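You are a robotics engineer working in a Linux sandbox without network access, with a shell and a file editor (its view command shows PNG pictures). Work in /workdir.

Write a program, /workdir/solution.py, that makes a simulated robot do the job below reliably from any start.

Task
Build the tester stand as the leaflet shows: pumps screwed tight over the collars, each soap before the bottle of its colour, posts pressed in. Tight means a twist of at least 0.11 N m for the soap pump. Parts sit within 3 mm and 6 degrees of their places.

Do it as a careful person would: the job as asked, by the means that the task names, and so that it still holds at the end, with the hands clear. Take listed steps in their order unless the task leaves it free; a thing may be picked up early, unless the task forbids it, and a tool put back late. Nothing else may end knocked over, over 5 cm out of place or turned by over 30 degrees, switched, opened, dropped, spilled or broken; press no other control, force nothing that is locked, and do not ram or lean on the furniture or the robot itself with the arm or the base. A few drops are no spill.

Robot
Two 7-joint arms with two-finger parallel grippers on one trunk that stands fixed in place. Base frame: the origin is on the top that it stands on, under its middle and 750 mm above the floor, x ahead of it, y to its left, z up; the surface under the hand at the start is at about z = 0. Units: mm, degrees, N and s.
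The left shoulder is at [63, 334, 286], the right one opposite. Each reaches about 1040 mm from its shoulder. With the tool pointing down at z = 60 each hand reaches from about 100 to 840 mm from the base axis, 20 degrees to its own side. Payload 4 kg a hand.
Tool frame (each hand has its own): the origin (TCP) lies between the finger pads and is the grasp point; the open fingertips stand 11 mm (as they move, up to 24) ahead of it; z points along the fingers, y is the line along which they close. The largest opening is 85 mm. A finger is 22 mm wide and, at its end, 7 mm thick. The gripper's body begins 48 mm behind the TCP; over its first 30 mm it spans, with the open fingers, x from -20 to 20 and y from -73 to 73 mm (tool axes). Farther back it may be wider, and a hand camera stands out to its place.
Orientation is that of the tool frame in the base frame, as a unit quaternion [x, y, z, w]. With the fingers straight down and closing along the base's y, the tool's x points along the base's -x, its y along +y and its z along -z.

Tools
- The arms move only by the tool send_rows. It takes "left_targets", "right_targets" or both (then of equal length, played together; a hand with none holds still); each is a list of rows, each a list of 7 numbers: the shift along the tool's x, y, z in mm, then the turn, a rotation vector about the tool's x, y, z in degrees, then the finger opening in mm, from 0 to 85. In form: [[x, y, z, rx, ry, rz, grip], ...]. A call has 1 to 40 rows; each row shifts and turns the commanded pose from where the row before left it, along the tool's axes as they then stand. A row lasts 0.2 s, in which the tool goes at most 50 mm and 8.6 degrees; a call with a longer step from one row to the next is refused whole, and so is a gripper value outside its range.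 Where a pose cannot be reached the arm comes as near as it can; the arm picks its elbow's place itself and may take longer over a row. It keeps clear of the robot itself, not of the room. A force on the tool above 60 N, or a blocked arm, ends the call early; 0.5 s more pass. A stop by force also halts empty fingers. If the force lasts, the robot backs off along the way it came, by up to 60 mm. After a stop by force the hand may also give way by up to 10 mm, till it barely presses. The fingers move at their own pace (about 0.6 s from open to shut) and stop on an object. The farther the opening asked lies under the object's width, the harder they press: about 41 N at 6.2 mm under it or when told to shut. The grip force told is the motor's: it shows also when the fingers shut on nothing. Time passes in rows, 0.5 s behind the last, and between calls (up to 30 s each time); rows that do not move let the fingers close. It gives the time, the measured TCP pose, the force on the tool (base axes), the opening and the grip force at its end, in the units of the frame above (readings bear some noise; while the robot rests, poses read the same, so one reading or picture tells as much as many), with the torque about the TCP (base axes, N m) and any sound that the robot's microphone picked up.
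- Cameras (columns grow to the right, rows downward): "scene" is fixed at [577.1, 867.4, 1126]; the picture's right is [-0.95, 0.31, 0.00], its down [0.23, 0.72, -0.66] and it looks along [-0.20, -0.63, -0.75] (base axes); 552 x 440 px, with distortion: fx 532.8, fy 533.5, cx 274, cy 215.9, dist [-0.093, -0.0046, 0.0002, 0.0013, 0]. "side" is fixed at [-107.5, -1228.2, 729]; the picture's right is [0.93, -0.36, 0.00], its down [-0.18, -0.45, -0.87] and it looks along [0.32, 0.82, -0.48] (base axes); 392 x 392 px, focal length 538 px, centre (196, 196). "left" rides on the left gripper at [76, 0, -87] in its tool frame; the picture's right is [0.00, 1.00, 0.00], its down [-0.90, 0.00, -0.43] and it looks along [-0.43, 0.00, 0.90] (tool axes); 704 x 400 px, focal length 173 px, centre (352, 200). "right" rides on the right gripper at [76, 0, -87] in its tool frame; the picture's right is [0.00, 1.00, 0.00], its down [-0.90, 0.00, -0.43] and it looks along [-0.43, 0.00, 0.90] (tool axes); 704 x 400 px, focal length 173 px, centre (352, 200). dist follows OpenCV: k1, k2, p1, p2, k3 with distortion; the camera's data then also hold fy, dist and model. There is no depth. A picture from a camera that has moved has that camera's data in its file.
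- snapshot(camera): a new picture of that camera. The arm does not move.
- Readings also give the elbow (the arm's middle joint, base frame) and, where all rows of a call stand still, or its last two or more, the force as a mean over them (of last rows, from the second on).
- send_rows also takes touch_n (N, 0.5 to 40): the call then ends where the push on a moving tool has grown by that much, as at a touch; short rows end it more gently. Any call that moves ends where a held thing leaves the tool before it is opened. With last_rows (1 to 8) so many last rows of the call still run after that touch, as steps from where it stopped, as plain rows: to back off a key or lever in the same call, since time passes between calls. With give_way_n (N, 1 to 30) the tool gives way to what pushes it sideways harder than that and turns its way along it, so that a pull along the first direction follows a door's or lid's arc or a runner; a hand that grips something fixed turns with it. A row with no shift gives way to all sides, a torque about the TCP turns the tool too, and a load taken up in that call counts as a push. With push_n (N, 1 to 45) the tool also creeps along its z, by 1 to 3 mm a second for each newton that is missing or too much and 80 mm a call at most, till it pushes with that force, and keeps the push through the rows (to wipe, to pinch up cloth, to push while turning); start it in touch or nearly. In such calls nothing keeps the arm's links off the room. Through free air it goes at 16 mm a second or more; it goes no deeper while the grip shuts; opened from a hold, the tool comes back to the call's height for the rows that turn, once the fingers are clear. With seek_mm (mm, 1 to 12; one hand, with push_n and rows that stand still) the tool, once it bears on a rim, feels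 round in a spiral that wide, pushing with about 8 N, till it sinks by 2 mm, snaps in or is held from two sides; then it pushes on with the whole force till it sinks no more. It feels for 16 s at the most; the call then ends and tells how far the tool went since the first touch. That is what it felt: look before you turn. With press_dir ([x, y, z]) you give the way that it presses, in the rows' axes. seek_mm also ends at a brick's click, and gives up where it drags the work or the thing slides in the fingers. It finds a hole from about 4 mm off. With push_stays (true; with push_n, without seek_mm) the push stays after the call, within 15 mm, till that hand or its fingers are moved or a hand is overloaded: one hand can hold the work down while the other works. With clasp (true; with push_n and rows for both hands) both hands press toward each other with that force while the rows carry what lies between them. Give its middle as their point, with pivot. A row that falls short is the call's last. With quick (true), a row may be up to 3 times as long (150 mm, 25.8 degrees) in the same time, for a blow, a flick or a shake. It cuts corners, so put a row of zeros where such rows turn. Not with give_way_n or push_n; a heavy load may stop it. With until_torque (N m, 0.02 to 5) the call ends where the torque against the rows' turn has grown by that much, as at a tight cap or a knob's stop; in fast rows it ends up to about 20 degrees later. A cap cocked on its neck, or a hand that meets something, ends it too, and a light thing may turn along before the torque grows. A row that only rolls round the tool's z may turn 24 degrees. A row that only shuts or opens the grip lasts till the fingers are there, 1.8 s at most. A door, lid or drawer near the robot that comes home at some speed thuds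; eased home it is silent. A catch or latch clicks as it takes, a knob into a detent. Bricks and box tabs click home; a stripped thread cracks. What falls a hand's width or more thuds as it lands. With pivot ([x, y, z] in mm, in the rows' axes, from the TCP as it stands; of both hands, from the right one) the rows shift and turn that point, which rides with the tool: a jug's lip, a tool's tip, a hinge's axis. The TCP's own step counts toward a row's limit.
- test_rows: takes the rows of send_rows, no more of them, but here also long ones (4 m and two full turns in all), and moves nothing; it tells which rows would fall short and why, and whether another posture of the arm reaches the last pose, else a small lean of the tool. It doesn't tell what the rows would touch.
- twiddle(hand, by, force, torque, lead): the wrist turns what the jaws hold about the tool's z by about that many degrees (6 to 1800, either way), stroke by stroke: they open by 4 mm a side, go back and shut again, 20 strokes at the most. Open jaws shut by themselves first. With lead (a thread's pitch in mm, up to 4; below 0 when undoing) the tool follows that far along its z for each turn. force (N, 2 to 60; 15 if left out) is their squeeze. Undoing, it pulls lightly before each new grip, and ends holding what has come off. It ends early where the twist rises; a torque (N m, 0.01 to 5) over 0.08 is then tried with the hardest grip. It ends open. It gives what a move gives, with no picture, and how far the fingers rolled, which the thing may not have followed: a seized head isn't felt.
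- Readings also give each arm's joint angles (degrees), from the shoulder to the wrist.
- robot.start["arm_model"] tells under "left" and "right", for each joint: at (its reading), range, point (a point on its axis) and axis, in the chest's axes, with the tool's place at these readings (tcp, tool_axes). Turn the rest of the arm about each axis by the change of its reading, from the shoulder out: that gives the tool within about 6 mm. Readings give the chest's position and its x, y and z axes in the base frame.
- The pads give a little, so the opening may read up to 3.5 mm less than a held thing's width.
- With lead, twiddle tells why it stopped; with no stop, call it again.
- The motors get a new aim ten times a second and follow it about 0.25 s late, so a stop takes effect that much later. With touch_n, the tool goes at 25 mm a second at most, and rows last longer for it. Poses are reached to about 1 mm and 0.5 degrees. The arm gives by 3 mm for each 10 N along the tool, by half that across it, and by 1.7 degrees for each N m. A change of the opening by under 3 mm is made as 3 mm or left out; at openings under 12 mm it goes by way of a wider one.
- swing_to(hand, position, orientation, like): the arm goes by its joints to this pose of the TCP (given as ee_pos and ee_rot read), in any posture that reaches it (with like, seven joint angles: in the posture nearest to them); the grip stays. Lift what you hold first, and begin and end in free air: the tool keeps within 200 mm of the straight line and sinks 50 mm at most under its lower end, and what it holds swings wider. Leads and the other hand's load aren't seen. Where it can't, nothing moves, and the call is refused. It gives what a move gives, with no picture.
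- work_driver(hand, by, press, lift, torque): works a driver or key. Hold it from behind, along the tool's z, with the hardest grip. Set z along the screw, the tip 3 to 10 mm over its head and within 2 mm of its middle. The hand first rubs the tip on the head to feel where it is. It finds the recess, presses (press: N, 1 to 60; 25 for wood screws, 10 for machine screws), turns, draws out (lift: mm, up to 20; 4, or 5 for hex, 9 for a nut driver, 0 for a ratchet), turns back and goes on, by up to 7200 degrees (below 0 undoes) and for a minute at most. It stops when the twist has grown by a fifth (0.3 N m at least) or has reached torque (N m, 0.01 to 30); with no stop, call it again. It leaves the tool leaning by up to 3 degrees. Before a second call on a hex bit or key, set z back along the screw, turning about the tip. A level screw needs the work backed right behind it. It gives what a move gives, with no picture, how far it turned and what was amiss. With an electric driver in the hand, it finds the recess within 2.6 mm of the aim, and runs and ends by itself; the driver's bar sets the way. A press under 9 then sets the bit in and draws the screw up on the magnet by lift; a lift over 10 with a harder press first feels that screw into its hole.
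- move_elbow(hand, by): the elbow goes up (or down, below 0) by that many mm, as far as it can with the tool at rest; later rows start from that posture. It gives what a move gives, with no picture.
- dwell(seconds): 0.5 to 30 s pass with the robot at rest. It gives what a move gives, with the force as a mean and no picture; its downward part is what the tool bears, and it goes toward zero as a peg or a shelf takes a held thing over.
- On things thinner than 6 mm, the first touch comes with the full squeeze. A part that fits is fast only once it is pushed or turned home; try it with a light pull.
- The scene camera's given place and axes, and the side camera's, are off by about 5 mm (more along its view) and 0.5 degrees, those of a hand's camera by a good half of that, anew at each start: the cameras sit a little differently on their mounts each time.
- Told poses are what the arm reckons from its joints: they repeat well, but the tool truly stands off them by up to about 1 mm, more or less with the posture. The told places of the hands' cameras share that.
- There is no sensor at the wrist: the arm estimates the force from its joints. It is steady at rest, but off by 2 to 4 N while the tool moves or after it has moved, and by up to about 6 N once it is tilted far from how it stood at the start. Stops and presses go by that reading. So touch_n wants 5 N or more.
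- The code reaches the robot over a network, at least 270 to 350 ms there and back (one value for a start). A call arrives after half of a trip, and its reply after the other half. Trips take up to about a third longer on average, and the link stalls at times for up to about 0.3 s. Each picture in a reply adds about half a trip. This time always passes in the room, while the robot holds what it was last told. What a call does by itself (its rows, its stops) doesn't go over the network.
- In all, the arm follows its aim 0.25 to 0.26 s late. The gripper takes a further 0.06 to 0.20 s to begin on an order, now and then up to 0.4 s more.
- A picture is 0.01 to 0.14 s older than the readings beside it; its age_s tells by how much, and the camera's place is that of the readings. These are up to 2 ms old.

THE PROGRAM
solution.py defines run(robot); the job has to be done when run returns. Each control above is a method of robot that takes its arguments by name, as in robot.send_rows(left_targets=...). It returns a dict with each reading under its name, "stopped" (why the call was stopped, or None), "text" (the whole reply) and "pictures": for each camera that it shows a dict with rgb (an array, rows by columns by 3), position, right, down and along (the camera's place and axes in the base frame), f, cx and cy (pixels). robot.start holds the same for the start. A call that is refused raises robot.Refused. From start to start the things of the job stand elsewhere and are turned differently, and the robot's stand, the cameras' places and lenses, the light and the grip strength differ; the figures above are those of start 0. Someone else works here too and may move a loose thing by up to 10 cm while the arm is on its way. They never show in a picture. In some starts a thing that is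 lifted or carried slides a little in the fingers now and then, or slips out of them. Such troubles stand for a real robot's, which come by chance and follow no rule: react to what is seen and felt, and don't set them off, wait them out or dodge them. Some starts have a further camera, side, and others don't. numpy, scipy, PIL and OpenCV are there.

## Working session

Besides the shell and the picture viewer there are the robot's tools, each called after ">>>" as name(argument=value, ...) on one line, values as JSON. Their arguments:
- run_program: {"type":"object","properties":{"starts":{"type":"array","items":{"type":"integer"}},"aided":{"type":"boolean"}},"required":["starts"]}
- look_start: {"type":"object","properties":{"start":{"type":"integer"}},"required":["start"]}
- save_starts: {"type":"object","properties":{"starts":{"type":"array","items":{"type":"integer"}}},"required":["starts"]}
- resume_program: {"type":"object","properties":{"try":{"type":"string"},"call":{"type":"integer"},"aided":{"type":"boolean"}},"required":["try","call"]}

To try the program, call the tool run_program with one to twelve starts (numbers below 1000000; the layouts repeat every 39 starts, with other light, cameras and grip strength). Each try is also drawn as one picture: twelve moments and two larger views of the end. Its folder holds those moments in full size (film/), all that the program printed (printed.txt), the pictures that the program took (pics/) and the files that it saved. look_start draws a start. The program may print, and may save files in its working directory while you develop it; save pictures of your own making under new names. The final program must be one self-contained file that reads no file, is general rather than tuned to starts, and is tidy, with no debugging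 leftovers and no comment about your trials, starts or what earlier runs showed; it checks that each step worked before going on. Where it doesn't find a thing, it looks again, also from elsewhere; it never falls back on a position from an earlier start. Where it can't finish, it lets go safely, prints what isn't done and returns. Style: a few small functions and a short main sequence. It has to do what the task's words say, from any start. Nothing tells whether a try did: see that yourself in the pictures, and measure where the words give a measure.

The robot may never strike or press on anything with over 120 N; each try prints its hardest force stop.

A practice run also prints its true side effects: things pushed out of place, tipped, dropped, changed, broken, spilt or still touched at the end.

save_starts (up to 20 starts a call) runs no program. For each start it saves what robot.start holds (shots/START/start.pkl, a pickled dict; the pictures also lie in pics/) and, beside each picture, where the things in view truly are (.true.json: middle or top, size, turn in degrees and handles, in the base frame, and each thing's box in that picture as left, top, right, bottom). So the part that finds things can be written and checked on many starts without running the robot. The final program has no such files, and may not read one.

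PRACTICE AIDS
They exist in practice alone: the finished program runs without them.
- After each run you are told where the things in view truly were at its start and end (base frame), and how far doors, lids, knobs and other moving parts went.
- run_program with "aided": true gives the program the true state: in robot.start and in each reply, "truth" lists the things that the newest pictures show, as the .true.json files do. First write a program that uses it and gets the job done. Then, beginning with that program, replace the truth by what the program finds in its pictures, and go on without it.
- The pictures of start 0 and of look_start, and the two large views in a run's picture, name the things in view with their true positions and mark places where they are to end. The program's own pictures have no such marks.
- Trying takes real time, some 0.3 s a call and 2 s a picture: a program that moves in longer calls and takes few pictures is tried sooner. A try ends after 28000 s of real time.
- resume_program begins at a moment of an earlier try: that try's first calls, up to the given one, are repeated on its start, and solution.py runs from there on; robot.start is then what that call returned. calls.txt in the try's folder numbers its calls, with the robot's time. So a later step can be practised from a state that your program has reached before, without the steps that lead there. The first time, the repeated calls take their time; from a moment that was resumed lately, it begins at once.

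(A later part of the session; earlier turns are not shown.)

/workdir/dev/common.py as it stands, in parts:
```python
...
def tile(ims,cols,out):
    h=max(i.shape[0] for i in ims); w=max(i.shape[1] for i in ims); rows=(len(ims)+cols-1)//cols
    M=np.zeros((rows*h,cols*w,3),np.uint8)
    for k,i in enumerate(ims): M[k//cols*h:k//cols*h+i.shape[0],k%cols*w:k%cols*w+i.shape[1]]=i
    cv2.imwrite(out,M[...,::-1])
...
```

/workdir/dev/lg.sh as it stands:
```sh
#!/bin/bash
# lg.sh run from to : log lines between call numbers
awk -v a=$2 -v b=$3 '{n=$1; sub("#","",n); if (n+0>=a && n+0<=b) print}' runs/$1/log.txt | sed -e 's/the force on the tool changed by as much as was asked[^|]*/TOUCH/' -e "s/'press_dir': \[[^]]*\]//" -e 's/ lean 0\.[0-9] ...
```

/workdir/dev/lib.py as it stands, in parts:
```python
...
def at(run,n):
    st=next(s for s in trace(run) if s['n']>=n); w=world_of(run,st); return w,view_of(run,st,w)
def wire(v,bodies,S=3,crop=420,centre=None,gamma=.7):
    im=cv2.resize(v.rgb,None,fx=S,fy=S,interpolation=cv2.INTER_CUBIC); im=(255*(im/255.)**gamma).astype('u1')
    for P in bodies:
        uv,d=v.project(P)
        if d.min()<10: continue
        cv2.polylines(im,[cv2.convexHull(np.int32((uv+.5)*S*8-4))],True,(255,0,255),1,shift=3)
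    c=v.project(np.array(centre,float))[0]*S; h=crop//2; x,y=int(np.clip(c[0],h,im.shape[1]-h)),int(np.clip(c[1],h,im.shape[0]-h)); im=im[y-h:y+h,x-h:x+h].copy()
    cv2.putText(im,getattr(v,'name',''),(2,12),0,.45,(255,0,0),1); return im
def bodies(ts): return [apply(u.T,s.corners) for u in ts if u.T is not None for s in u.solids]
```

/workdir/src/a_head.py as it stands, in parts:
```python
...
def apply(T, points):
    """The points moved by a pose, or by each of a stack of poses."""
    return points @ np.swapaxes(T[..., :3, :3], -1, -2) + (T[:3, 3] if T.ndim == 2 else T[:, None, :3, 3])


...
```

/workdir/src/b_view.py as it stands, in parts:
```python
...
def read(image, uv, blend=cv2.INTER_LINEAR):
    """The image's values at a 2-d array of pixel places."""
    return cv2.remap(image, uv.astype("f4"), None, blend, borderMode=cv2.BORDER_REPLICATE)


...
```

```bash
cd /workdir; ls -l --time-style=full-iso solution.py runs/023_start0 | cut -c24-; ls -l --time-style=full-iso runs/023_start0/pics | sed -n '2p;100p;200p;400p' | cut -c24-; dev/lg.sh 023_start0 110 135 | grep -v "look$"
```

```text
t 70349 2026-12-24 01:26:55.451215352 +0000 solution.py



t   17932 1970-01-01 00:00:00.000000000 +0000 calls.txt
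t    4096 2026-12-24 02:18:59.736060344 +0000 film
t 1377531 1970-01-01 00:00:00.000000000 +0000 film.png
t  117229 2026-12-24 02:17:48.915995108 +0000 log.txt
t   20480 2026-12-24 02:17:33.073135804 +0000 pics
t    1243 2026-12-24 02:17:48.915995108 +0000 printed.txt
t   70349 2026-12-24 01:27:28.063912867 +0000 solution.py
t 1526394 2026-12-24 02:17:33.148064233 +0000 trace.pkl
t    7281 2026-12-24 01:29:20.133875373 +0000 world.pkl
t    193 1970-01-01 00:00:00.000000000 +0000 000_left.json
t    194 1970-01-01 00:00:00.000000000 +0000 194_left.json
t    198 1970-01-01 00:00:00.000000000 +0000 421_right.json
t    195 1970-01-01 00:00:00.000000000 +0000 820_right.json
#110 t303 find base 0.33 [328.1 -116.2 0.0 yaw 83.8] moved 0.93 5
#110 t303 hold collar 0.73 slid 1.68 [-0.9 -0.8  0.8] [-0.2 -0.8 -0. ]
  111 r T8 [306.7 -146.2 136.3 yaw 38.6 lean 9.8] w36.7 F[-0.2 -0.9 -0.8] q3 -22 q7 -10 
#112 t306 find base 0.34 [328.2 -116.2 0.0 yaw 83.8] moved 0.95 5
#112 t306 hold collar 0.73 slid 7.24 [-5.6  0.   2.8] [-0.1  7.2  0. ]
  113 r T6 [313.5 -140.4 127.4 yaw 39.0 lean 17.3] w36.7 F[-0.4 -0.6 -1.2] q3 -21 q7 -10 stopped in row 8 (right hand): TOUCH
  114 r {'push_n': 10, } [314.0 -140.2 126.4 yaw 38.8 lean 17.6] w36.7 F[-1.7 -0.9  8.5] q3 -20 q7 -10 
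#114 t311 short 19.17 [0.6 0.8]
  115 r [313.6 -140.5 133.0 yaw 39.0 lean 17.2] w36.7 F[-1.6 -0.6  0.4] q3 -21 q7 -9 
  116 r T8 [313.2 -141.7 137.2 yaw 39.0 lean 17.2] w36.7 F[-1.1 -0.6  0.2] q3 -21 q7 -9 
#117 t314 find base 0.28 [328.3 -115.9 0.0 yaw 83.8] moved 0.98 5
#117 t314 hold collar 0.71 slid 3.56 [-0.6 -0.2  2.5] [ 0.1 -3.6  0. ]
  118 r T6 [314.1 -140.4 127.6 yaw 38.9 lean 13.8] w36.7 F[-1.7  0.6  0.4] q3 -21 q7 -10 stopped in row 7 (right hand): TOUCH
  119 r {'push_n': 10, } [314.3 -140.3 127.3 yaw 38.9 lean 13.9] w36.7 F[-2.6  0.8 10. ] q3 -21 q7 -10 
#119 t319 short 17.52 [0.5 0.8]
  120 r [313.7 -140.8 136.3 yaw 38.8 lean 13.9] w36.7 F[-3.3 -0.6 -0.8] q3 -21 q7 -10 
  121 r T8 [313.8 -141.3 139.7 yaw 39.1 lean 13.4] w36.7 F[-1.1 -0.1 -0.7] q3 -21 q7 -9 
#122 t322 find base 0.30 [328.1 -116.3 0.0 yaw 83.8] moved 0.93 5
#122 t322 hold collar 0.74 slid 0.72 [-0.5  0.1  0.5] [-0. -0. -0.]
  123 r T6 [313.6 -141.0 127.4 yaw 38.9 lean 13.4] w36.7 F[-0.4 -1.3  0.6] q3 -21 q7 -10 stopped in row 7 (right hand): TOUCH
  124 r {'push_n': 10, } [314.0 -140.6 127.1 yaw 38.9 lean 13.7] w36.7 F[-1.3 -2.2 10.1] q3 -21 q7 -10 
#124 t327 short 17.32 [0.  0.5]
  125 r [314.1 -140.5 136.0 yaw 39.0 lean 13.5] w36.7 F[-0.3 -1.7 -0.9] q3 -21 q7 -9 
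  126 r T8 [313.8 -141.6 140.5 yaw 38.9 lean 13.6] w36.7 F[-1.  -1.   0.7] q3 -21 q7 -9 
#127 t330 find base 0.32 [328.1 -116.2 0.0 yaw 83.8] moved 0.88 5
#127 t330 hold collar 0.74 slid 1.78 [-1. -0.  1.] [ 0.  -1.2 -0. ]
  128 r T6 [314.5 -140.6 127.2 yaw 39.0 lean 13.5] w36.7 F[-1.1 -0.3  1.9] q3 -20 q7 -10 stopped in row 8 (right hand): TOUCH
  129 r {'push_n': 10, } [314.7 -140.5 127.0 yaw 39.0 lean 13.6] w36.7 F[-1.5  0.1  8.8] q3 -20 q7 -10 
#129 t335 short 17.22 [0.6 0.6]
#129 t335 TROUBLE collar at [-34, 19] the collar does not go into its place
  130 r [314.2 -140.9 166.2 yaw 38.7 lean 13.7] w36.7 F[-1.3  0.5 -1.1] q3 -21 q7 -8 
  131 r [285.1 144.8 91.6 yaw 60.2 lean 13.4] w36.7 F[-1.6 -3.5  1.2] q3 -23 q7 -16 
#132 t341 hold collar 0.65 slid 1.19 [-0.7  0.1  0.2] [-0.2 -1.4  0. ]
  133 r T6 [285.3 143.0 26.2 yaw 59.7 lean 13.9] w36.7 F[-1.8 -0.2  2. ] q3 -21 q7 -16 stopped in row 19 (right hand): TOUCH
  134 r [285.3 143.1 26.2 yaw 59.7 lean 13.9] w43.5 F[-1.6  0.1  1.4] q3 -21 q7 -16 
  135 r [285.6 142.9 86.6 yaw 59.6 lean 13.8] w43.5 F[-1.9 -2.4  0.3] q3 -22 q7 -16 
```

```bash
cd /workdir; cat > dev/v.py <<'E'
# v.py run n,n,n [kind] [S] [crop] [cols]: pictures with the believed poses (as they were before that picture was used)
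exec(open('/workdir/dev/lib.py').read())
a=sys.argv; run=a[1]; kinds=a[3].split(',') if len(a)>3 else ['held']; S=float(a[4]) if len(a)>4 else 3; crop=int(a[5]) if len(a)>5 else 380; cols=int(a[6]) if len(a)>6 else 4
ims=[]
for n in map(int,a[2].split(',')):
    w,v=at(run,n); arm=v.arm
    ts=[t for t in w.things if t.kind in kinds or 'held' in kinds and t is arm.held]
    c=arm.held.centre if arm.held and arm.held.kind not in('post','sign') else apply(v.tool,np.array([0,0,70.]))
    ims.append(wire(v,bodies(ts),S=S,crop=crop,centre=c))
tile(ims,cols,'/workdir/view/a.png')
E
dev/lg.sh 023_start0 106 110 | grep -v "look$"; python3 dev/v.py 023_start0 93,95,110,112,117,122,127,132 held 3.5 340
```

```text
  106 r T8 [256.8 330.8 23.4 yaw -60.2 lean 10.1] w47.9 F[-0.8 -1.1 -0.6] q3 -0 q7 -125 
  107 r [257.2 331.2 24.7 yaw -60.6 lean 10.0] w36.7 F[-2.9 -0.1  2.7] q3 0 q7 -126 
  108 r [256.9 330.7 74.5 yaw -60.6 lean 10.0] w36.7 F[-0.5  0.5 -1.8] q3 0 q7 -126 
  109 r [307.7 -146.6 157.1 yaw 39.3 lean 9.9] w36.7 F[-1.4 -1.7  0.2] q3 -22 q7 -7 
#110 t303 find base 0.33 [328.1 -116.2 0.0 yaw 83.8] moved 0.93 5
#110 t303 hold collar 0.73 slid 1.68 [-0.9 -0.8  0.8] [-0.2 -0.8 -0. ]
```

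View /workdir/view/a.png

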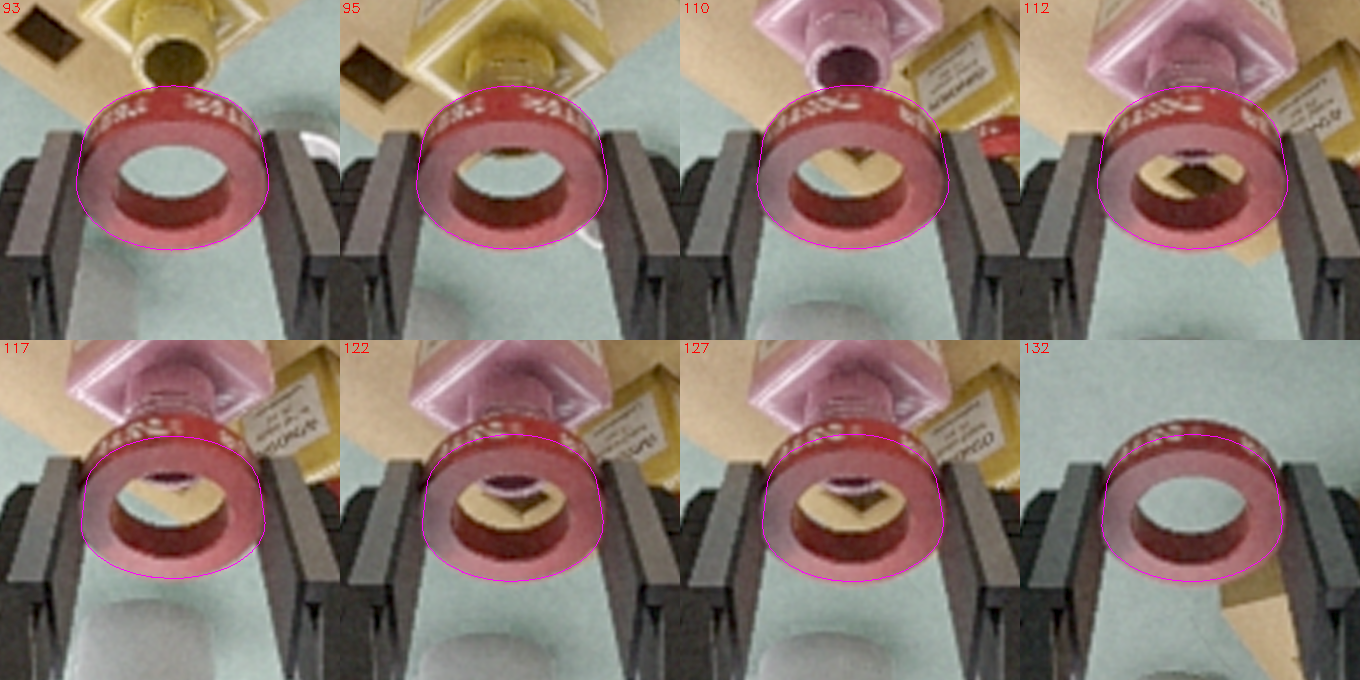

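```bash
cd /workdir; grep -n "TROUBLE\|STEP" runs/023_start0/log.txt | cut -d: -f2- | sed -e 's/ c[0-9]* / /' -e 's/ lean 0\.0//' | cut -c1-130 | sed -n '7,50p'; dev/lg.sh 023_start0 178 215 190 | grep -v "look$\|find base"
```

```text
#138 t354 STEP collar at [-34, 19] [282.5 139.3 -1.5 yaw 44.6 lean 0.3] [0.8 3.3] inf
#155 t390 STEP collar at [38, 19] [59.3 194.1 0.0 yaw -15.6] [3.3] inf
#173 t438 STEP pump at [-106, 19] [507.1 319.7 16.7 yaw -131.5 lean 77.9] [inf 5.2 3.8] inf
#247 t689 STEP pump at [-34, 19] [218.3 255.9 14.9 yaw -127.0 lean 90.6] [inf 6.3] 5.44
#264 t744 STEP pump at [-34, 19] [254.3 299.3 14.0 yaw -45.3 lean 88.7] [inf 2.8] inf
#315 t914 STEP pump at [38, 19] [512.4 207.6 14.4 yaw -126.8 lean 90.1] [inf] 9.84
#331 t969 STEP pump at [38, 19] [154.4 65.0 10.3 yaw 0.4 lean 88.1] [4.3] inf
#359 t1039 TROUBLE pump at [38, 19] the pump does not go into its place
#368 t1060 STEP pump at [38, 19] [251.3 296.8 11.3 yaw -43.2 lean 85.8] [2.7] inf
#389 t1113 TROUBLE pump at [38, 19] the fingers did not get hold of the pump's cap
#391 t1116 STEP pump at [38, 19] [312.1 -73.5 101.5 yaw 119.9] [0.6] inf
#397 t1132 TROUBLE pump at [38, 19] the fingers met something on their way to the pump
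#399 t1135 STEP pump at [38, 19] [312.7 -73.5 101.5 yaw 123.0] [0.8] inf
#405 t1152 TROUBLE pump at [38, 19] the fingers met something on their way to the pump
#407 t1155 STEP pump at [38, 19] [310.3 -75.2 101.5 yaw 122.1] [0.8] inf
#409 t1163 TROUBLE pump at [38, 19] the pump is not where it was
#411 t1166 STEP dish at [-106, -62] [335.7 -520.4 0.0 yaw 52.3] [0.7 0.2 0.9] inf
#428 t1203 STEP dish at [-34, -62] [153.1 -68.5 0.0 yaw -146.7] [0.6 0.8] inf
#457 t1262 TROUBLE dish at [-34, -62] the dish does not go into its place
#466 t1281 STEP dish at [-34, -62] [142.1 -32.2 0.0 yaw 13.3] [0.3 0.8] inf
#483 t1322 STEP dish at [38, -62] [231.8 -349.8 0.0 yaw 147.4] [0.8] inf
#502 t1376 STEP yellow soap at [-106, -62] [282.6 -424.2 0.0 yaw 116.3] [2.1] inf
#519 t1415 STEP pink soap at [-34, -62] [534.1 -341.1 0.0 yaw -105.0] [0.6] inf
#538 t1466 STEP teal soap at [38, -62] [221.9 -513.4 0.0 yaw 63.7] [2.2] inf
#555 t1506 STEP holder at [112, 19] [420.8 -458.2 0.0 yaw 88.2] [0.1] inf
#572 t1547 STEP post at [-100, 79] [405.7 161.5 4.0 yaw 86.2] [0.6 0.6] inf
#602 t1622 TROUBLE post at [-100, 79] the post does not go into its place
#607 t1635 STEP post at [-100, 79] [404.6 115.2 4.0 yaw 91.0] [0.7] inf
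#626 t1680 TROUBLE post at [-100, 79] the post does not sit right
#628 t1684 STEP post at [-100, 79] [237.5 -211.8 -1.9 yaw 83.5 lean 1.6] [1.7] inf
#646 t1731 TROUBLE post at [-100, 79] the post does not sit right
#648 t1735 STEP post at [-100, 79] [236.5 -206.4 -1.7 yaw 84.2 lean 1.0] [2.3] inf
#666 t1781 TROUBLE post at [-100, 79] the post does not sit right
#668 t1785 STEP post at [-100, 79] [242.9 -213.9 -1.2 yaw 84.2 lean 2.2] [2.7] inf
#685 t1824 TROUBLE post at [-100, 79] the post does not sit right
#687 t1828 STEP post at [-100, 79] [238.2 -212.1 -0.5 yaw 84.1 lean 1.2] [2.6] inf
#705 t1872 TROUBLE post at [-100, 79] the post does not sit right
#707 t1876 STEP post at [100, 79] [237.7 -207.5 -1.3 yaw 83.9 lean 0.8] [1.8] inf
#736 t1935 TROUBLE post at [100, 79] the post does not go into its place
#745 t1952 STEP post at [100, 79] [244.3 170.6 -0.1 yaw 59.4 lean 0.3] [0.4] inf
#762 t1989 TROUBLE post at [100, 79] the post does not sit right
#764 t1994 STEP post at [100, 79] [257.6 -2.4 8.6 yaw -95.3 lean 1.1] [0.7] inf
#772 t2019 TROUBLE post at [100, 79] the fingers met something on their way to the post
#774 t2022 STEP post at [100, 79] [187.0 75.8 4.0 yaw 168.4] [0.7] inf
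  178 l [498.4 310.1 112.1 yaw 47.8 lean 5.1] w38.4 F[-0.2  1.7  1.3] q3 9 q7 -51 
  179 l T8 [498.9 310.1 33.1 yaw 47.8 lean 3.9] w38.4 F[-2.8  2.7  1.8] q3 7 q7 -49 
  180 l [498.7 310.3 33.5 yaw 47.8 lean 3.9] w28.7 F[-2.9  2.6  1.1] q3 7 q7 -49 
  181 l [498.9 311.0 83.5 yaw 47.8 lean 3.9] w28.7 F[-0.6  0.3  1.5] q3 8 q7 -49 
#182 t460 hold pump 0.74 slid 2.94 [-1.1  0.2  0.3] [-0.  -1.5  0. ]
  183 l [306.6 -205.9 223.4 yaw -126.0 lean 110.0] w28.7 F[-0.3 -0.3  0.7] q3 -26 q7 -48 
#184 t467 hold pump 0.29 slid 7.36 [ 2.6  0.5 -2.3] [ 0.   2.8 -0.2]
  185 l T8 [305.2 -209.3 199.2 yaw -126.0 lean 108.5] w28.7 F[-1.5  1.6  1. ] q3 -27 q7 -44 
#186 t470 hold pump 0.29 slid 6.21 [-1.2 -0.2 -0.3] [ 0.1  4.2 -0.3]
  187 l T6 [307.3 -207.8 119.4 yaw -126.2 lean 104.0] w28.7 F[-1.4  1.4  0.8] q3 -27 q7 -33 stopped in row 32 (left hand): TOUCH
#187 t478 short 6.50 [1.7 0.4]
  188 l [307.2 -207.7 119.5 yaw -126.2 lean 104.5] w54.7 F[-1.7  1.3 -0.1] q3 -27 q7 -33 
  189 l [307.3 -207.4 179.4 yaw -126.2 lean 104.5] w54.7 F[-0.6 -0.1  0.9] q3 -28 q7 -38 
  190 l move_ {'by': 24.63737520263419} [307.3 -207.5 179.9 yaw -126.2 lean 104.5] w54.7 F[-0.4 -0.6  0. ] q3 -11 q7 -34 
  191 l [296.9 -220.8 178.8 yaw -144.4] w60.9 F[-1.4  0.3  0.5] q3 -13 q7 72 
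#192 t492 pump 0.42 0.99 0.51 [0.7 0.1 89.5 yaw 132.1] nozzle 132.15
  193 l [297.0 -220.6 179.2 yaw -144.4] w44.9 F[-1.3  0.3  0.4] q3 -13 q7 72 
  194 l T8 [298.0 -220.8 128.9 yaw -143.9] w44.9 F[-2.1  2.9  0. ] q3 -12 q7 71 
  195 l [297.9 -220.6 128.9 yaw -143.9] w28.7 F[-2.1  2.7  0. ] q3 -12 q7 71 
  196 l [297.5 -220.0 137.8 yaw 1.1] w28.4 F[-1.   0.   0.8] q3 22 q7 -57 
  197 l T6 [297.5 -220.8 123.9 yaw 1.1] w28.4 F[-0.6  2.   1.4] q3 21 q7 -57 stopped in row 11 (left hand): TOUCH
#197 t509 set [-106.6 17.9 96.5 yaw -82.8]
  198 l [297.5 -220.8 123.8 yaw 1.1] w54.4 F[-0.2  1.7  0.5] q3 21 q7 -57 
  199 l [297.3 -220.6 173.9 yaw 1.1] w54.1 F[-0.4  2.7  0.8] q3 22 q7 -58 
  200 l [298.2 -221.0 174.6 yaw 1.1] w60.0 F[0.2 3.  0.8] q3 22 q7 -58 
#201 t515 pump 0.36 0.99 0.56 [0.4 0.2 84.5 yaw 96.0] nozzle 96.02
  202 l [298.2 -221.0 174.7 yaw 1.1] w44.0 F[0.2 3.1 0.7] q3 22 q7 -58 
  203 l T8 [297.3 -220.5 124.0 yaw -0.3] w44.0 F[-0.5  1.2  0. ] q3 20 q7 -56 
  204 l twidd {'by': 180.0, 'force': 15, 'torque': 0.18, 'lead': 3.0} [297.4 -219.5 123.4 yaw 179.9] w42.3 F[-1.5  1.7 -0.1] q3 -32 q7 97 fingers rolled: 180.0 | strokes: 2
#204 t530 stroke -180 180.00 180.00 None
  205 l [297.4 -219.2 174.5 yaw 179.9] w42.3 F[-0.1  1.  -0.2] q3 -33 q7 98 
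  206 l [297.8 -221.2 171.7 yaw -0.2] w60.4 F[-2.   1.1  0.9] q3 7 q7 -63 
#207 t540 pump 0.66 0.99 0.41 [0.9 -1.1 83.0 yaw -78.1] nozzle -78.14
  208 l [297.8 -221.2 171.8 yaw -0.3] w44.4 F[-1.8  1.1  0.7] q3 7 q7 -63 
  209 l T8 [297.7 -220.2 122.8 yaw 5.7] w44.4 F[-1.  -0.3  0.4] q3 8 q7 -68 
  210 l twidd {'by': 180.0, 'force': 15, 'torque': 0.18, 'lead': 3.0} [297.8 -220.3 122.6 yaw -174.2] w42.3 F[-2.   1.8  1.1] q3 -34 q7 90 fingers rolled: 180.0 | strokes: 2
#210 t555 stroke -180 180.00 360.00 None
  211 l [297.0 -220.2 173.0 yaw -174.2] w42.3 F[-1.9  0.4 -0.2] q3 -36 q7 91 
  212 l move_ {'by': 22.714796857948727} [297.1 -220.1 172.2 yaw -174.2] w42.3 F[ 0.   0.9 -1. ] q3 -15 q7 100 
  213 l [299.2 -220.1 171.2 yaw 5.7] w60.4 F[0.5 0.6 0.3] q3 26 q7 -60 
#214 t566 pump 0.84 0.99 0.46 [-0.0 1.4 81.5 yaw -77.9] nozzle -77.93
  215 l [299.3 -220.0 171.3 yaw 5.5] w44.4 F[0.6 0.5 0.1] q3 26 q7 -60 
```

```bash
cd /workdir; dev/lg.sh 023_start0 215 314 190 | grep "^#" | grep -v "find base\|find pump\|plan pump"; python3 dev/v.py 023_start0 182,184,186,192,201,207,214,220 held,pump 2.6 340
```

```text
#217 t581 stroke -180 180.00 540.00 None
#220 t590 pump 0.78 0.99 0.47 [0.4 1.6 80.0 yaw -78.4] nozzle -78.38
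#222 t593 pump 0.67 0.99 0.52 [0.3 0.9 80.0 yaw -102.3] nozzle -102.34
#225 t608 stroke -180 180.00 720.00 None
#229 t618 pump 0.79 0.99 0.50 [-0.2 1.8 80.0 yaw -102.2] nozzle -102.16
#232 t634 stroke -180 180.00 900.00 None
#236 t644 pump 0.89 0.99 0.47 [0.5 0.3 80.0 yaw -96.2] nozzle -96.24
#239 t660 stroke -180 180.00 1080.00 None
#242 t668 pump 0.84 0.99 0.43 [-0.3 -0.1 80.0 yaw -78.0] nozzle -78.00
#245 t687 stroke -180 2.00 1082.00 the twist at the wrist rose to the torque asked for
#247 t689 pump 0.98 0.99 0.40 [0.0 -0.4 80.0 yaw -89.7] nozzle -89.69
#247 t689 STEP pump at [-34, 19] [218.3 255.9 14.9 yaw -127.0 lean 90.6] [inf 6.3] 5.44
#258 t731 hold pump 0.54 slid 1.65 [-0.6 -0.1  0.9] [-0.   1.  -0.4]
#260 t736 hold pump 0.68 slid 2.18 [ 1.1 -0.5 -1. ] [-0.  -1.1 -0. ]
#264 t744 STEP pump at [-34, 19] [254.3 299.3 14.0 yaw -45.3 lean 88.7] [inf 2.8] inf
#274 t768 hold pump 0.81 slid 5.47 [-0.6 -0.4 -0.1] [ 0.1 -3.5 -0.1]
#276 t775 hold pump 0.93 slid 6.33 [ 0.9 -0.2 -0.7] [-0.   3.6  0.1]
#278 t778 hold pump 0.89 slid 1.51 [-0.8 -0.1 -0.9] [ 0.1  0.4 -0.1]
#279 t786 short -0.52 [ 1.1 -0.4]
#283 t794 pump 0.92 0.99 0.27 [1.7 1.2 89.5 yaw 53.9] nozzle 53.90
#288 t811 set [-31.3 18.7 101.2 yaw -82.5]
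#292 t821 pump 0.83 0.99 0.15 [-0.7 2.3 89.2 yaw 102.5] nozzle 102.46
#295 t836 stroke -180 180.00 180.00 None
#298 t845 pump 0.76 0.99 0.21 [-0.7 2.4 87.7 yaw 102.2] nozzle 102.23
#301 t860 stroke -180 180.00 360.00 None
#304 t868 pump 0.82 0.99 0.13 [-0.9 2.4 86.2 yaw 107.8] nozzle 107.76
#307 t884 stroke -180 180.00 540.00 None
#310 t893 pump 0.75 0.99 0.24 [-0.2 2.1 84.7 yaw 108.2] nozzle 108.23
#313 t912 stroke -180 42.00 582.00 the twist at the wrist rose to the torque asked for
```

View /workdir/view/a.png

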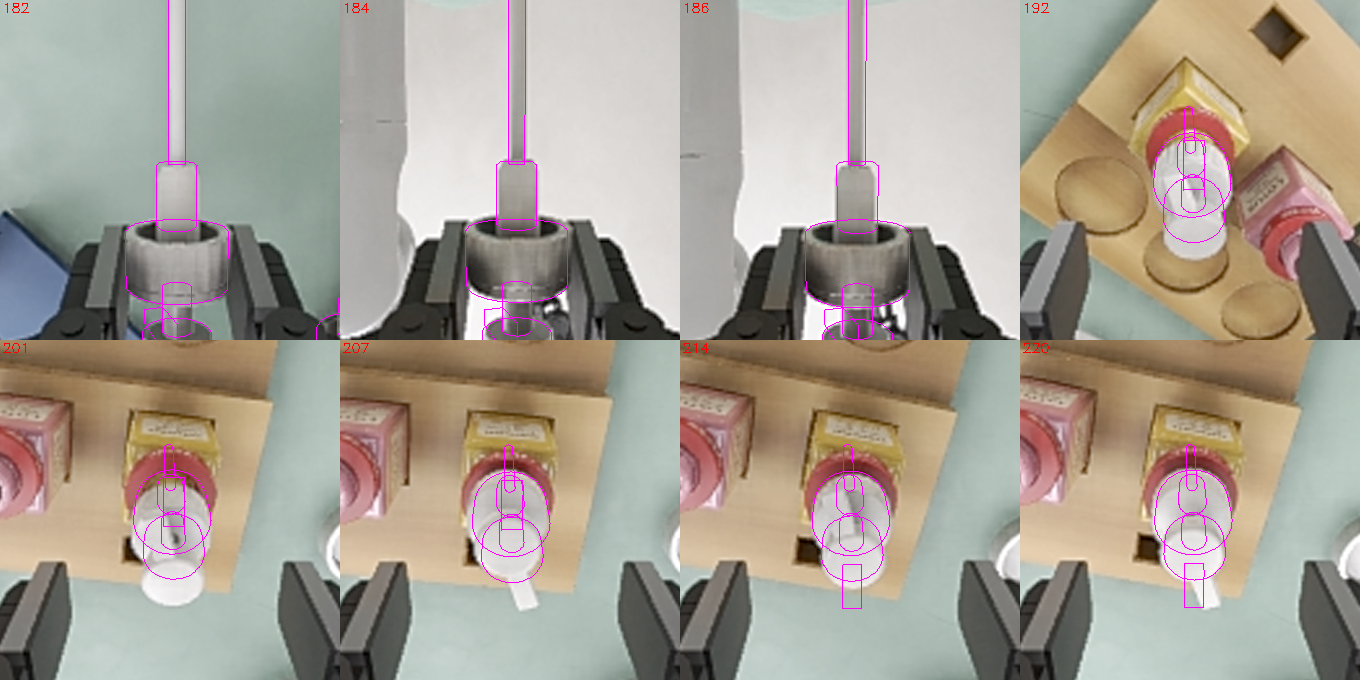

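```bash
cd /workdir; dev/lg.sh 023_start0 279 314 190 | grep "twidd\|T6\|w28"; python3 dev/v.py 023_start0 229,236,242,247,283,292,298,304,310,315 none 2.6 280 5
```

```text
  279 r T6 [298.7 -138.3 117.8 yaw 128.6 lean 55.9] w28.7 F[-0.3 -0.2  1.2] q3 8 q7 20 stopped in row 31 (right hand): TOUCH
  286 r [303.6 -146.2 129.5 yaw 137.5] w28.7 F[-1.5  1.2 -0.1] q3 5 q7 104 
  287 r [303.3 -145.9 137.7 yaw 1.1] w28.7 F[-1.  -2.1 -1.7] q3 37 q7 -19 
  288 r T6 [304.3 -145.8 129.2 yaw 1.1] w28.7 F[ 0.5 -3.5  0.8] q3 36 q7 -17 stopped in row 9 (right hand): TOUCH
  295 r twidd {'by': 180.0, 'force': 15, 'torque': 0.18, 'lead': 3.0} [308.0 -147.8 128.4 yaw 6.3] w42.8 F[-2.2 -2.2 -0.3] q3 19 q7 -20 fingers rolled: 180.0 | strokes: 2
  301 r twidd {'by': 180.0, 'force': 15, 'torque': 0.18, 'lead': 3.0} [307.8 -147.9 126.5 yaw 6.0] w43.5 F[-1.1 -0.7  0.3] q3 12 q7 -24 fingers rolled: 180.0 | strokes: 2
  307 r twidd {'by': 180.0, 'force': 15, 'torque': 0.18, 'lead': 3.0} [308.4 -145.0 124.3 yaw 11.7] w44.0 F[-2.3 -1.2  0.3] q3 8 q7 -22 fingers rolled: 180.0 | strokes: 2
  313 r twidd {'by': 180.0, 'force': 15, 'torque': 0.18, 'lead': 3.0} [304.6 -148.7 125.1 yaw -172.3] w43.5 F[-1.  -0.3 -0.3] q3 -21 q7 139 fingers rolled: 42.0 | strokes: 2 | stopped: the t
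```

View /workdir/view/a.png

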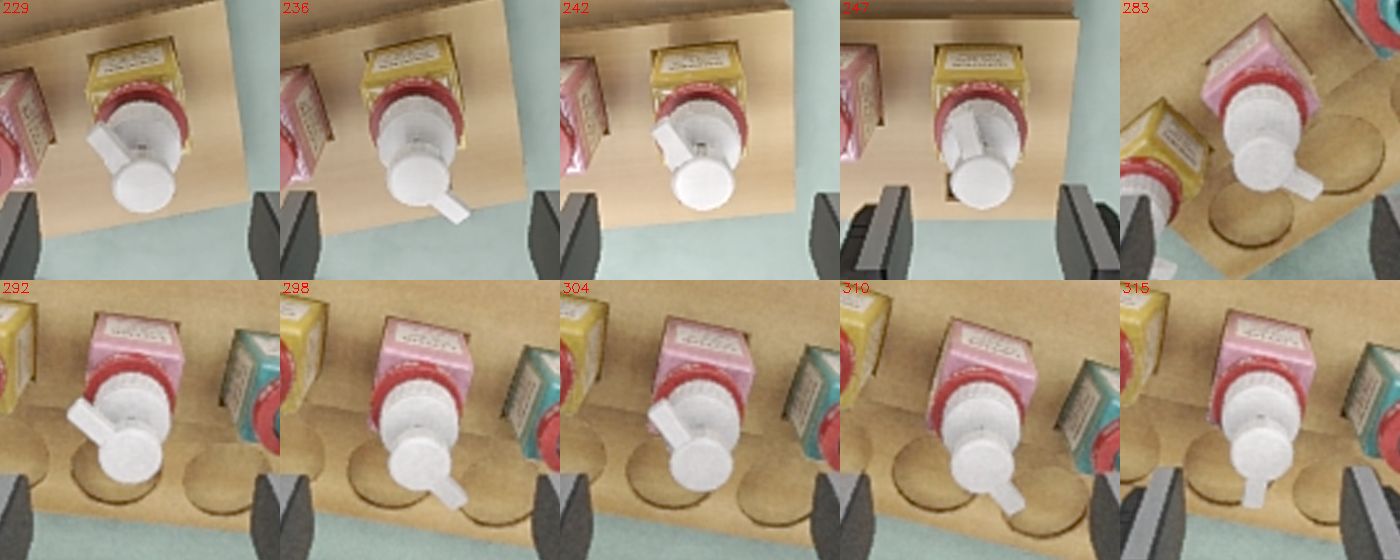

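```bash
cd /workdir; for r in 011 013 016; do echo == $r; tail -n 22 runs/${r}_start0/printed.txt | cut -c1-150; done; sed -n '/^def run/,$p' runs/016_start0/solution.py | cut -c1-220
```

```text
== 011
a t 118.4 stop None pos [ 314.3 -159.2  184.8] F [-0.1 -1.8 -1.7] M [0.44, 0.26, -0.02] w 28.7 41.0 q [-25  40 -31 111 -26  70 -40]  
b t 122.5 stop None pos [ 314.4 -158.8  135.7] F [-1.9 -2.5 -1.1] M [0.4, 0.08, -0.15] w 28.7 41.1 q [-24  47 -30 112 -24  63 -37]  
c t 125.7 stop stopped in row 9 (right hand): the force on the tool changed by as much as was asked; the commanded pose now lies on the row's line, as
cap bottom z [ 306.  -147.8  103.4]
look t 136.4 stop None pos [ 304.9 -147.7  180. ] F [-0.5  0.2  0.9] M [0.13, -0.07, 0.05] w 44.9 0.1 q [  4  13 -38 121  11  49 -54]  
== 013
grip t 143.7 stop None pos [ 305.  -148.7  130. ] F [-0.6 -0.1  2. ] M [-0.02, -0.03, 0.11] w 29.2 40.4 q [  5  21 -39 126  21  39 -45]  
   0 0 [ 305.9 -147.9  126.9] -21 [-3.4  1.2  4.2] 0.13  
   0 1 [ 306.  -148.1  126.6] -55 [-1.5  1.2  5.3] 0.06  
grip t 162.6 stop None pos [ 305.1 -148.4  124.2] F [-2.8  0.5 -0.1] M [0.07, -0.51, 0.14] w 28.7 40.2 q [ -2  25 -49 126  29  41  58]  
   1 0 [ 305.6 -148.1  123.9] 81 [-2.5  1.3  4.8] 0.05  
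   1 1 [ 305.5 -148.   123.6] 36 [-0.3 -1.7  6. ] -0.07  
   1 2 [ 305.5 -148.6  123. ] -9 [-1.5  0.9  5.7] -0.13  
   1 3 [ 305.3 -148.8  122.9] -25 [ 0.3 -1.2  1.8] -0.06 stopped in row 3 (right hand): the torque grew by the amount asked; the commanded pose is now
stop t 170.7 stop stopped in row 3 (right hand): the torque grew by the amount asked; the commanded pose is now the measured one pos [ 305.3 -148.8  1
   >> right joints allow a turn about the tool's z of: [200.0, -320.0] | stopped in row 3 (right hand): the torque grew by the amount asked; the comma
tq 0.1 yaw -28.4 t 173.6 stop stopped in row 5 (right hand): the torque grew by the amount asked; the commanded pose is now the measured one pos [ 305
   >> right joints allow a turn about the tool's z of: [200.0, -330.0] | stopped in row 5 (right hand): the torque grew by the amount asked; the comma
tq 0.15 yaw -52.1 t 179.2 stop None pos [ 305.8 -148.6  122.7] F [-2.2  1.6  1. ] M [-0.06, -0.31, 0.06] w 28.7 40.4 q [ 35  17  -1 128   0  35 -88]  
   >> right joints allow a turn about the tool's z of: [170.0, -350.0]
tq 0.2 yaw -76.4 t 184.9 stop None pos [ 305.8 -149.   122.6] F [ 0.7 -2.3  0.5] M [0.42, -0.06, -0.01] w 28.7 41.0 q [  40   17    5  128   -3   35 -
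   >> right joints allow a turn about the tool's z of: [150.0, -360.0]
open t 186.3 stop None pos [ 305.9 -148.9  122.5] F [ 0.6 -2.2  0.4] M [0.41, -0.01, -0.03] w 42.0 0.1 q [  40   17    5  128   -3   35 -108]  
== 016
set t 151.3 stop stopped in row 10 (right hand): the force on the tool changed by as much as was asked; the commanded pose now lies on the row's line,
   >> right joints allow a turn about the tool's z of: [350.0, -180.0] | stopped in row 10 (right hand): the force on the tool changed by as much as w
120 -0.3 125.6 None 120.0 2 161.2
60 -60.4 125.2 None 60.0 1 168.5
180 -60.3 123.3 None 180.0 2 189.3
90 29.8 123.6 None 90.0 2 208.2
90 -60.4 123.1 None 90.0 2 216.3
90 29.7 121.6 None 90.0 2 235.3
90 -60.2 120.8 None 90.0 2 243.6
90 109.0 121.6 the twist at the wrist rose to the torque asked for 2.0 2 267.0
def run(robot):
    L,R=Arm(robot,'left'),Arm(robot,'right'); R.opening=42
    c=onbase(-34,19,0); z=129.5; yaw=14
    G=tool(c+[0,0,z],yaw)
    R.follow(R.arc(R.T,at(G,185))); R.move(G,step=5,touch_n=8); R.grip(0); R.move(at(R.T,z+10)); R.move(tool(c+[0,0,z+10],120)); R.move(at(R.T,z-8),step=2,touch_n=5); say(R,'set',True)
    R.grip(42)
    for k,by in enumerate((120,60,180,90,90,90,90,90,90,90,90)):
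        if R.polar(R.T)[5]-by<-120:
            z=R.T[2,3]; R.opening=44; R.move(at(R.T,185)); G=tool(c+[0,0,z],heading(R.T[:,0])+180); R.follow(R.arc(R.T,at(G,185))); R.move(G,step=5,touch_n=8)
        R.reading=robot.twiddle(hand='right',by=by,force=15,torque=0.18,lead=3); R.T=R.measured; print(by,f'{heading(R.measured[:,0]):.1f}',R.T[2,3].round(1),R.reading['stopped'],R.reading['fingers rolled'],R.reading['st
        if R.reading['stopped']: break
```

```bash
cd /workdir; dev/lg.sh 023_start0 331 389 150 | grep  "hold\|short\|T6\|plan pump\|pump 0\.\|TROU" | grep -v "find pump"; echo; dev/lg.sh 023_start0 428 457 150 | grep  "hold\|short\|T6\|plan \|TROU" ; echo; dev/lg.sh 023_start0 572 626 150 | grep  "hold\|short\|T6\|plan \|TROU\|sits\|push\|w1[0-9]"
```

```text
#334 t988 plan pump [152.4 64.5 8.5 yaw 0.3 lean 85.5] 3.58 right [168.0 64.6 25.8 yaw -179.7 lean 15.5] [298.4 -67.9 115.3 yaw -36.1 lean 110.0] 28.7
#337 t994 plan pump [152.3 64.6 9.6 yaw 0.3 lean 85.4] 3.57 right [167.8 64.7 26.9 yaw -179.7 lean 15.4] [298.4 -67.9 115.3 yaw -36.1 lean 110.0] 28.7
#342 t1004 hold pump 0.74 slid 3.36 [ 1.6 -0.6 -2.7] [-0.1 -0.3  0.1]
#344 t1011 hold pump 0.00 slid 0.00 [ 0. -0.  0.] [ 0.  0. -0.]
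#346 t1014 hold pump 0.00 slid 0.00 [0. 0. 0.] [-0.  0. -0.]
  347 r T6 [300.3 -67.3 179.0 yaw -36.3 lean 110.7] w28.4 F[ 0.4 -1.3  3.9] q3 6 q7 23 stopped in row 11 (right hand): TOUCH
#347 t1018 short 63.57 [-0.3 -0.1]
#350 t1021 hold pump 0.00 slid 0.00 [-0.  0.  0.] [ 0. -0.  0.]
  351 r T6 [300.4 -67.1 178.8 yaw -35.9 lean 110.5] w28.4 F[ 0.9 -1.7  4.6] q3 6 q7 22 stopped in row 10 (right hand): TOUCH
#351 t1025 short 63.37 [-0.2  0.1]
#354 t1028 hold pump 0.00 slid 0.00 [ 0. -0. -0.] [ 0. -0.  0.]
  355 r T6 [300.8 -66.8 178.6 yaw -36.0 lean 110.1] w28.4 F[-0.5 -2.2  0.9] q3 6 q7 22 stopped in row 11 (right hand): TOUCH
#355 t1032 short 63.17 [0.1 0.4]
#358 t1035 hold pump 0.00 slid 0.00 [-0. -0.  0.] [-0.  0. -0.]
  359 r T6 [300.7 -67.8 178.6 yaw -36.4 lean 110.5] w28.4 F[ 0.2 -1.7  2.3] q3 5 q7 22 stopped in row 11 (right hand): TOUCH
#359 t1039 short 63.17 [ 0.  -0.4]
#359 t1039 TROUBLE pump at [38, 19] the pump does not go into its place
#362 t1049 hold pump 0.66 slid 4.89 [ 0.6 -0.2 -0.5] [ 0.1 -3.9 -0.2]
  363 r T6 [268.9 286.6 26.3 yaw 134.8 lean 24.1] w28.7 F[-1.9 -0.9  0. ] q3 -17 q7 83 stopped in row 14 (right hand): TOUCH
#370 t1064 plan pump [250.9 296.7 11.4 yaw -43.3 lean 88.0] 2.75 right [265.6 282.8 26.0 yaw 136.7 lean 33.0] [305.2 -62.9 119.3 yaw 113.9 lean 55.0] 
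#372 t1068 plan pump [250.8 296.9 12.7 yaw -43.3 lean 88.9] 2.78 right [265.7 282.8 27.0 yaw 136.7 lean 33.9] [305.2 -62.9 119.3 yaw 113.9 lean 55.0] 
#377 t1079 hold pump 0.83 slid 5.58 [-0.4 -1.   0.9] [ 0.4 -2.9 -0.6]
#379 t1086 hold pump 0.81 slid 7.83 [ 1.5  0.4 -0.7] [-0.   4.4  0. ]
#381 t1088 hold pump 0.83 slid 3.12 [ 0.7  0.6 -0.2] [0.  1.7 0. ]
  382 r T6 [308.2 -61.0 123.5 yaw 112.2 lean 58.1] w28.7 F[-0.1 -2.2  2.4] q3 5 q7 24 stopped in row 31 (right hand): TOUCH
#382 t1096 short 3.60 [1.8 2.1]
#386 t1105 pump 0.47 0.99 0.38 [1.1 0.0 89.5 yaw 36.0] nozzle 35.96
#389 t1113 TROUBLE pump at [38, 19] the fingers did not get hold of the pump's cap

#430 t1210 plan dish [154.0 -67.7 0.0 yaw -144.8] 0.52 right [154.2 -67.1 29.3 yaw 65.2 lean 10.0] [385.7 -156.2 41.3 yaw 39.0 lean 10.0] 55
#432 t1213 plan dish [154.0 -67.5 0.0 yaw -143.5] 0.52 right [154.3 -66.9 29.3 yaw 66.5 lean 10.0] [385.7 -156.2 41.3 yaw 39.0 lean 10.0] 55
#438 t1229 hold dish 0.62 slid 5.26 [ 3.3 -0.8  2.2] [ 0.2  2.2 -0.1]
#440 t1236 hold dish 0.59 slid 0.60 [ 0.2  0.4 -0.4] [-0.1 -0.1  0.1]
  441 r T6 [386.8 -157.4 48.8 yaw 38.7 lean 12.2] w54.7 F[ 1.7  0.4 -0.4] q3 3 q7 10 stopped in row 8 (right hand): TOUCH
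#442 t1241 short 4.59 [2.  0.6]
#445 t1244 hold dish 0.60 slid 10.12 [-7.3  1.  -1.2] [-0.3  8.3  0.2]
  446 r T6 [391.3 -151.7 51.6 yaw 38.8 lean 20.3] w54.7 F[ 0.6 -0.5  0.8] q3 4 q7 8 stopped in row 7 (right hand): TOUCH
#447 t1248 short 10.55 [-0.  -0.4]
#450 t1251 hold dish 0.68 slid 4.27 [-1.5  0.1  2.6] [ 0.  3. -0.]
  451 r T6 [393.0 -150.8 51.2 yaw 39.5 lean 23.8] w54.7 F[0.3 0.2 0.1] q3 3 q7 9 stopped in row 5 (right hand): TOUCH
#452 t1256 short 8.40 [-0.9 -1.7]
#455 t1258 hold dish 0.55 slid 3.58 [-2.7  0.2  0.7] [-0.   4.4 -0. ]
  456 r T6 [395.2 -148.4 55.5 yaw 38.9 lean 28.0] w54.7 F[-0.1 -1.1 -0.4] q3 4 q7 8 stopped in row 5 (right hand): TOUCH
#457 t1262 short 9.92 [-1.5 -2.7]
#457 t1262 TROUBLE dish at [-34, -62] the dish does not go into its place

#572 t1547 sits holder 0.76 0.57 2.18 1.16 [ 0.6  0.1 -2. ]
#575 t1561 plan post [405.0 159.9 4.0 yaw 89.2] 0.16 left [405.0 159.9 143.2 yaw 89.2] [237.4 -207.3 149.2 yaw -96.0] 16
#577 t1564 plan post [405.0 159.8 4.0 yaw -91.8] 0.15 left [405.0 159.8 143.2 yaw 88.2] [237.4 -207.3 149.2 yaw -96.0] 16
  580 l [404.9 159.9 143.9 yaw 88.1] w16.0 F[-0.8  1.2  1.2] q3 -2 q7 -115 
  581 l [405.3 159.8 254.1 yaw 88.1] w16.0 F[-0.2  1.6 -0.2] q3 -2 q7 -114 
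  582 l [238.4 -208.2 276.2 yaw -95.6] w16.0 F[ 0.   2.7 -0.2] q3 -42 q7 8 
#583 t1584 hold post 0.87 slid 2.21 [0.4 0.1 1.7] [0.  0.4 0.1]
  584 l T8 [238.1 -206.5 182.6 yaw -96.2] w16.0 F[-1.   0.7  0.6] q3 -41 q7 4 
#585 t1590 hold post 0.70 slid 2.02 [ 0.1 -0.2  1.4] [ 0.1  0.6 -0. ]
  586 l T6 [237.3 -207.4 175.3 yaw -96.2] w16.0 F[0.3 0.4 0.7] q3 -40 q7 4 stopped in row 6 (left hand): TOUCH
  587 l {'push_n': 28, } [237.4 -207.8 153.8 yaw -96.2] w16.0 F[-1.2  5.1 15.5] q3 -40 q7 3 
#587 t1594 short 3.90 [-0.  -0.4]
  588 l [237.3 -207.4 175.6 yaw -96.2] w16.0 F[-1.1  1.5  2.6] q3 -40 q7 4 
  589 l T8 [236.8 -207.4 183.7 yaw -96.1] w16.0 F[-1.6  0.6 -0.1] q3 -40 q7 4 
#590 t1598 hold post 0.70 slid 2.22 [ 0.4 -0.5  1.8] [ 0.3 -0.2 -0.1]
  591 l T6 [237.9 -207.2 154.6 yaw -96.1] w16.0 F[-0.6  2.6  1.1] q3 -39 q7 4 stopped in row 14 (left hand): TOUCH
  592 l {'push_n': 28, } [238.6 -207.9 153.1 yaw -96.0] w16.0 F[-1.5  9.  27.8] q3 -39 q7 4 heard: snap
#592 t1605 short 3.20 [ 1.2 -0.5]
  593 l [239.1 -204.7 159.0 yaw -96.3] w16.0 F[  1.7   2.3 -15.4] q3 -39 q7 5 
  594 l T8 [234.9 -210.0 185.3 yaw -95.6] w16.3 F[ -0.6   2.1 -13.4] q3 -40 q7 5 
#595 t1609 hold post 0.58 slid 1.45 [ 1.  -0.3 -0.1] [-0.8 -0.5 -0.1]
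  596 l T6 [234.6 -211.2 174.9 yaw -95.9] w16.0 F[-2.4 -1.1 -8.1] q3 -39 q7 4 stopped in row 7 (left hand): TOUCH
  597 l {'push_n': 28, } [234.1 -212.7 154.5 yaw -96.2] w16.0 F[-4.7 -1.9  6.3] q3 -38 q7 4 
#597 t1614 short 4.60 [-3.3 -5.3]
  598 l [237.2 -208.4 170.7 yaw -95.9] w16.0 F[  1.6   0.4 -14.3] q3 -39 q7 5 
  599 l T8 [236.2 -208.2 185.0 yaw -95.6] w16.3 F[  0.5   2.3 -15.2] q3 -39 q7 5 
#600 t1618 hold post 0.66 slid 3.24 [2.3 0.1 1.3] [-0.9 -1.5  0. ]
  601 l T6 [232.5 -208.4 180.4 yaw -95.9] w16.0 F[ -1.7  -2.1 -10.4] q3 -39 q7 4 stopped in row 5 (left hand): TOUCH
  602 l {'push_n': 28, } [231.2 -211.6 155.6 yaw -96.3] w16.0 F[-4.3 -5.6 -2.2] q3 -38 q7 4 
#602 t1622 short 4.48 [-6.3 -6.9]
#602 t1622 TROUBLE post at [-100, 79] the post does not go into its place
  603 l [233.6 -206.9 198.8 yaw -95.7 lean 1.4] w16.3 F[ -2.5  -0.4 -12.7] q3 -39 q7 6 
  604 l move_ {'by': 24.82369426198261} [233.3 -207.9 197.7 yaw -95.6] w16.3 F[ -2.1   0.6 -12.1] q3 -15 q7 17 
#609 t1638 plan post [445.9 28.3 4.0 yaw -67.2] 0.60 left [446.9 26.0 143.0 yaw -67.2 lean 10.0] [237.7 -204.9 149.0 yaw 84.0 lean 10.0] 16
#611 t1642 plan post [475.7 157.1 4.0 yaw -81.6] 0.60 left [476.0 154.7 143.0 yaw -81.6 lean 10.0] [237.7 -204.9 149.0 yaw 84.0 lean 10.0] 16
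#613 t1646 plan post [473.4 166.7 4.0 yaw -84.6] 0.58 left [473.6 164.3 143.0 yaw -84.6 lean 10.0] [237.7 -204.9 149.0 yaw 84.0 lean 10.0] 16
  616 l [473.0 164.0 143.1 yaw -84.0 lean 10.0] w16.3 F[-1.8 -0.2  0.4] q3 -11 q7 45 
  617 l [472.9 164.0 252.6 yaw -84.6 lean 10.0] w16.0 F[ 0.5  2.4 -1. ] q3 -13 q7 50 
  618 l [237.2 -205.4 276.7 yaw 83.7 lean 10.1] w16.0 F[-1.4  1.9  1.2] q3 16 q7 -145 
#619 t1664 hold post 0.93 slid 2.78 [-0.5 -0.1 -1. ] [0.1 1.3 0.1]
  620 l T8 [237.6 -203.5 181.3 yaw 84.2 lean 9.8] w16.0 F[-0.5  1.5  0.2] q3 16 q7 -141 
#621 t1669 hold post 0.93 slid 2.51 [-0.9  0.2 -1.3] [0.  1.2 0.2]
  622 l T6 [237.4 -205.2 146.7 yaw 83.6 lean 10.5] w16.0 F[-0.9  1.4 -1. ] q3 14 q7 -139 
  623 l {'push_n': 28, } [238.5 -207.5 136.3 yaw 83.6 lean 10.9] w16.0 F[-2.2  6.1 24.1] q3 14 q7 -139 
#623 t1675 short -12.80 [ 0.8 -2.8]
#626 t1680 sits post 0.93 0.57 12.16 1.60 [ -4.4  -0.5 -11.9]
#626 t1680 TROUBLE post at [-100, 79] the post does not sit right
```

```bash
cd /workdir; python3 dev/v.py 023_start0 340,342,344,349,438,440,445,582,584,589,594,626 held 2.2 330 4; cp view/a.png view/b.png
```

```text
(no output)
```

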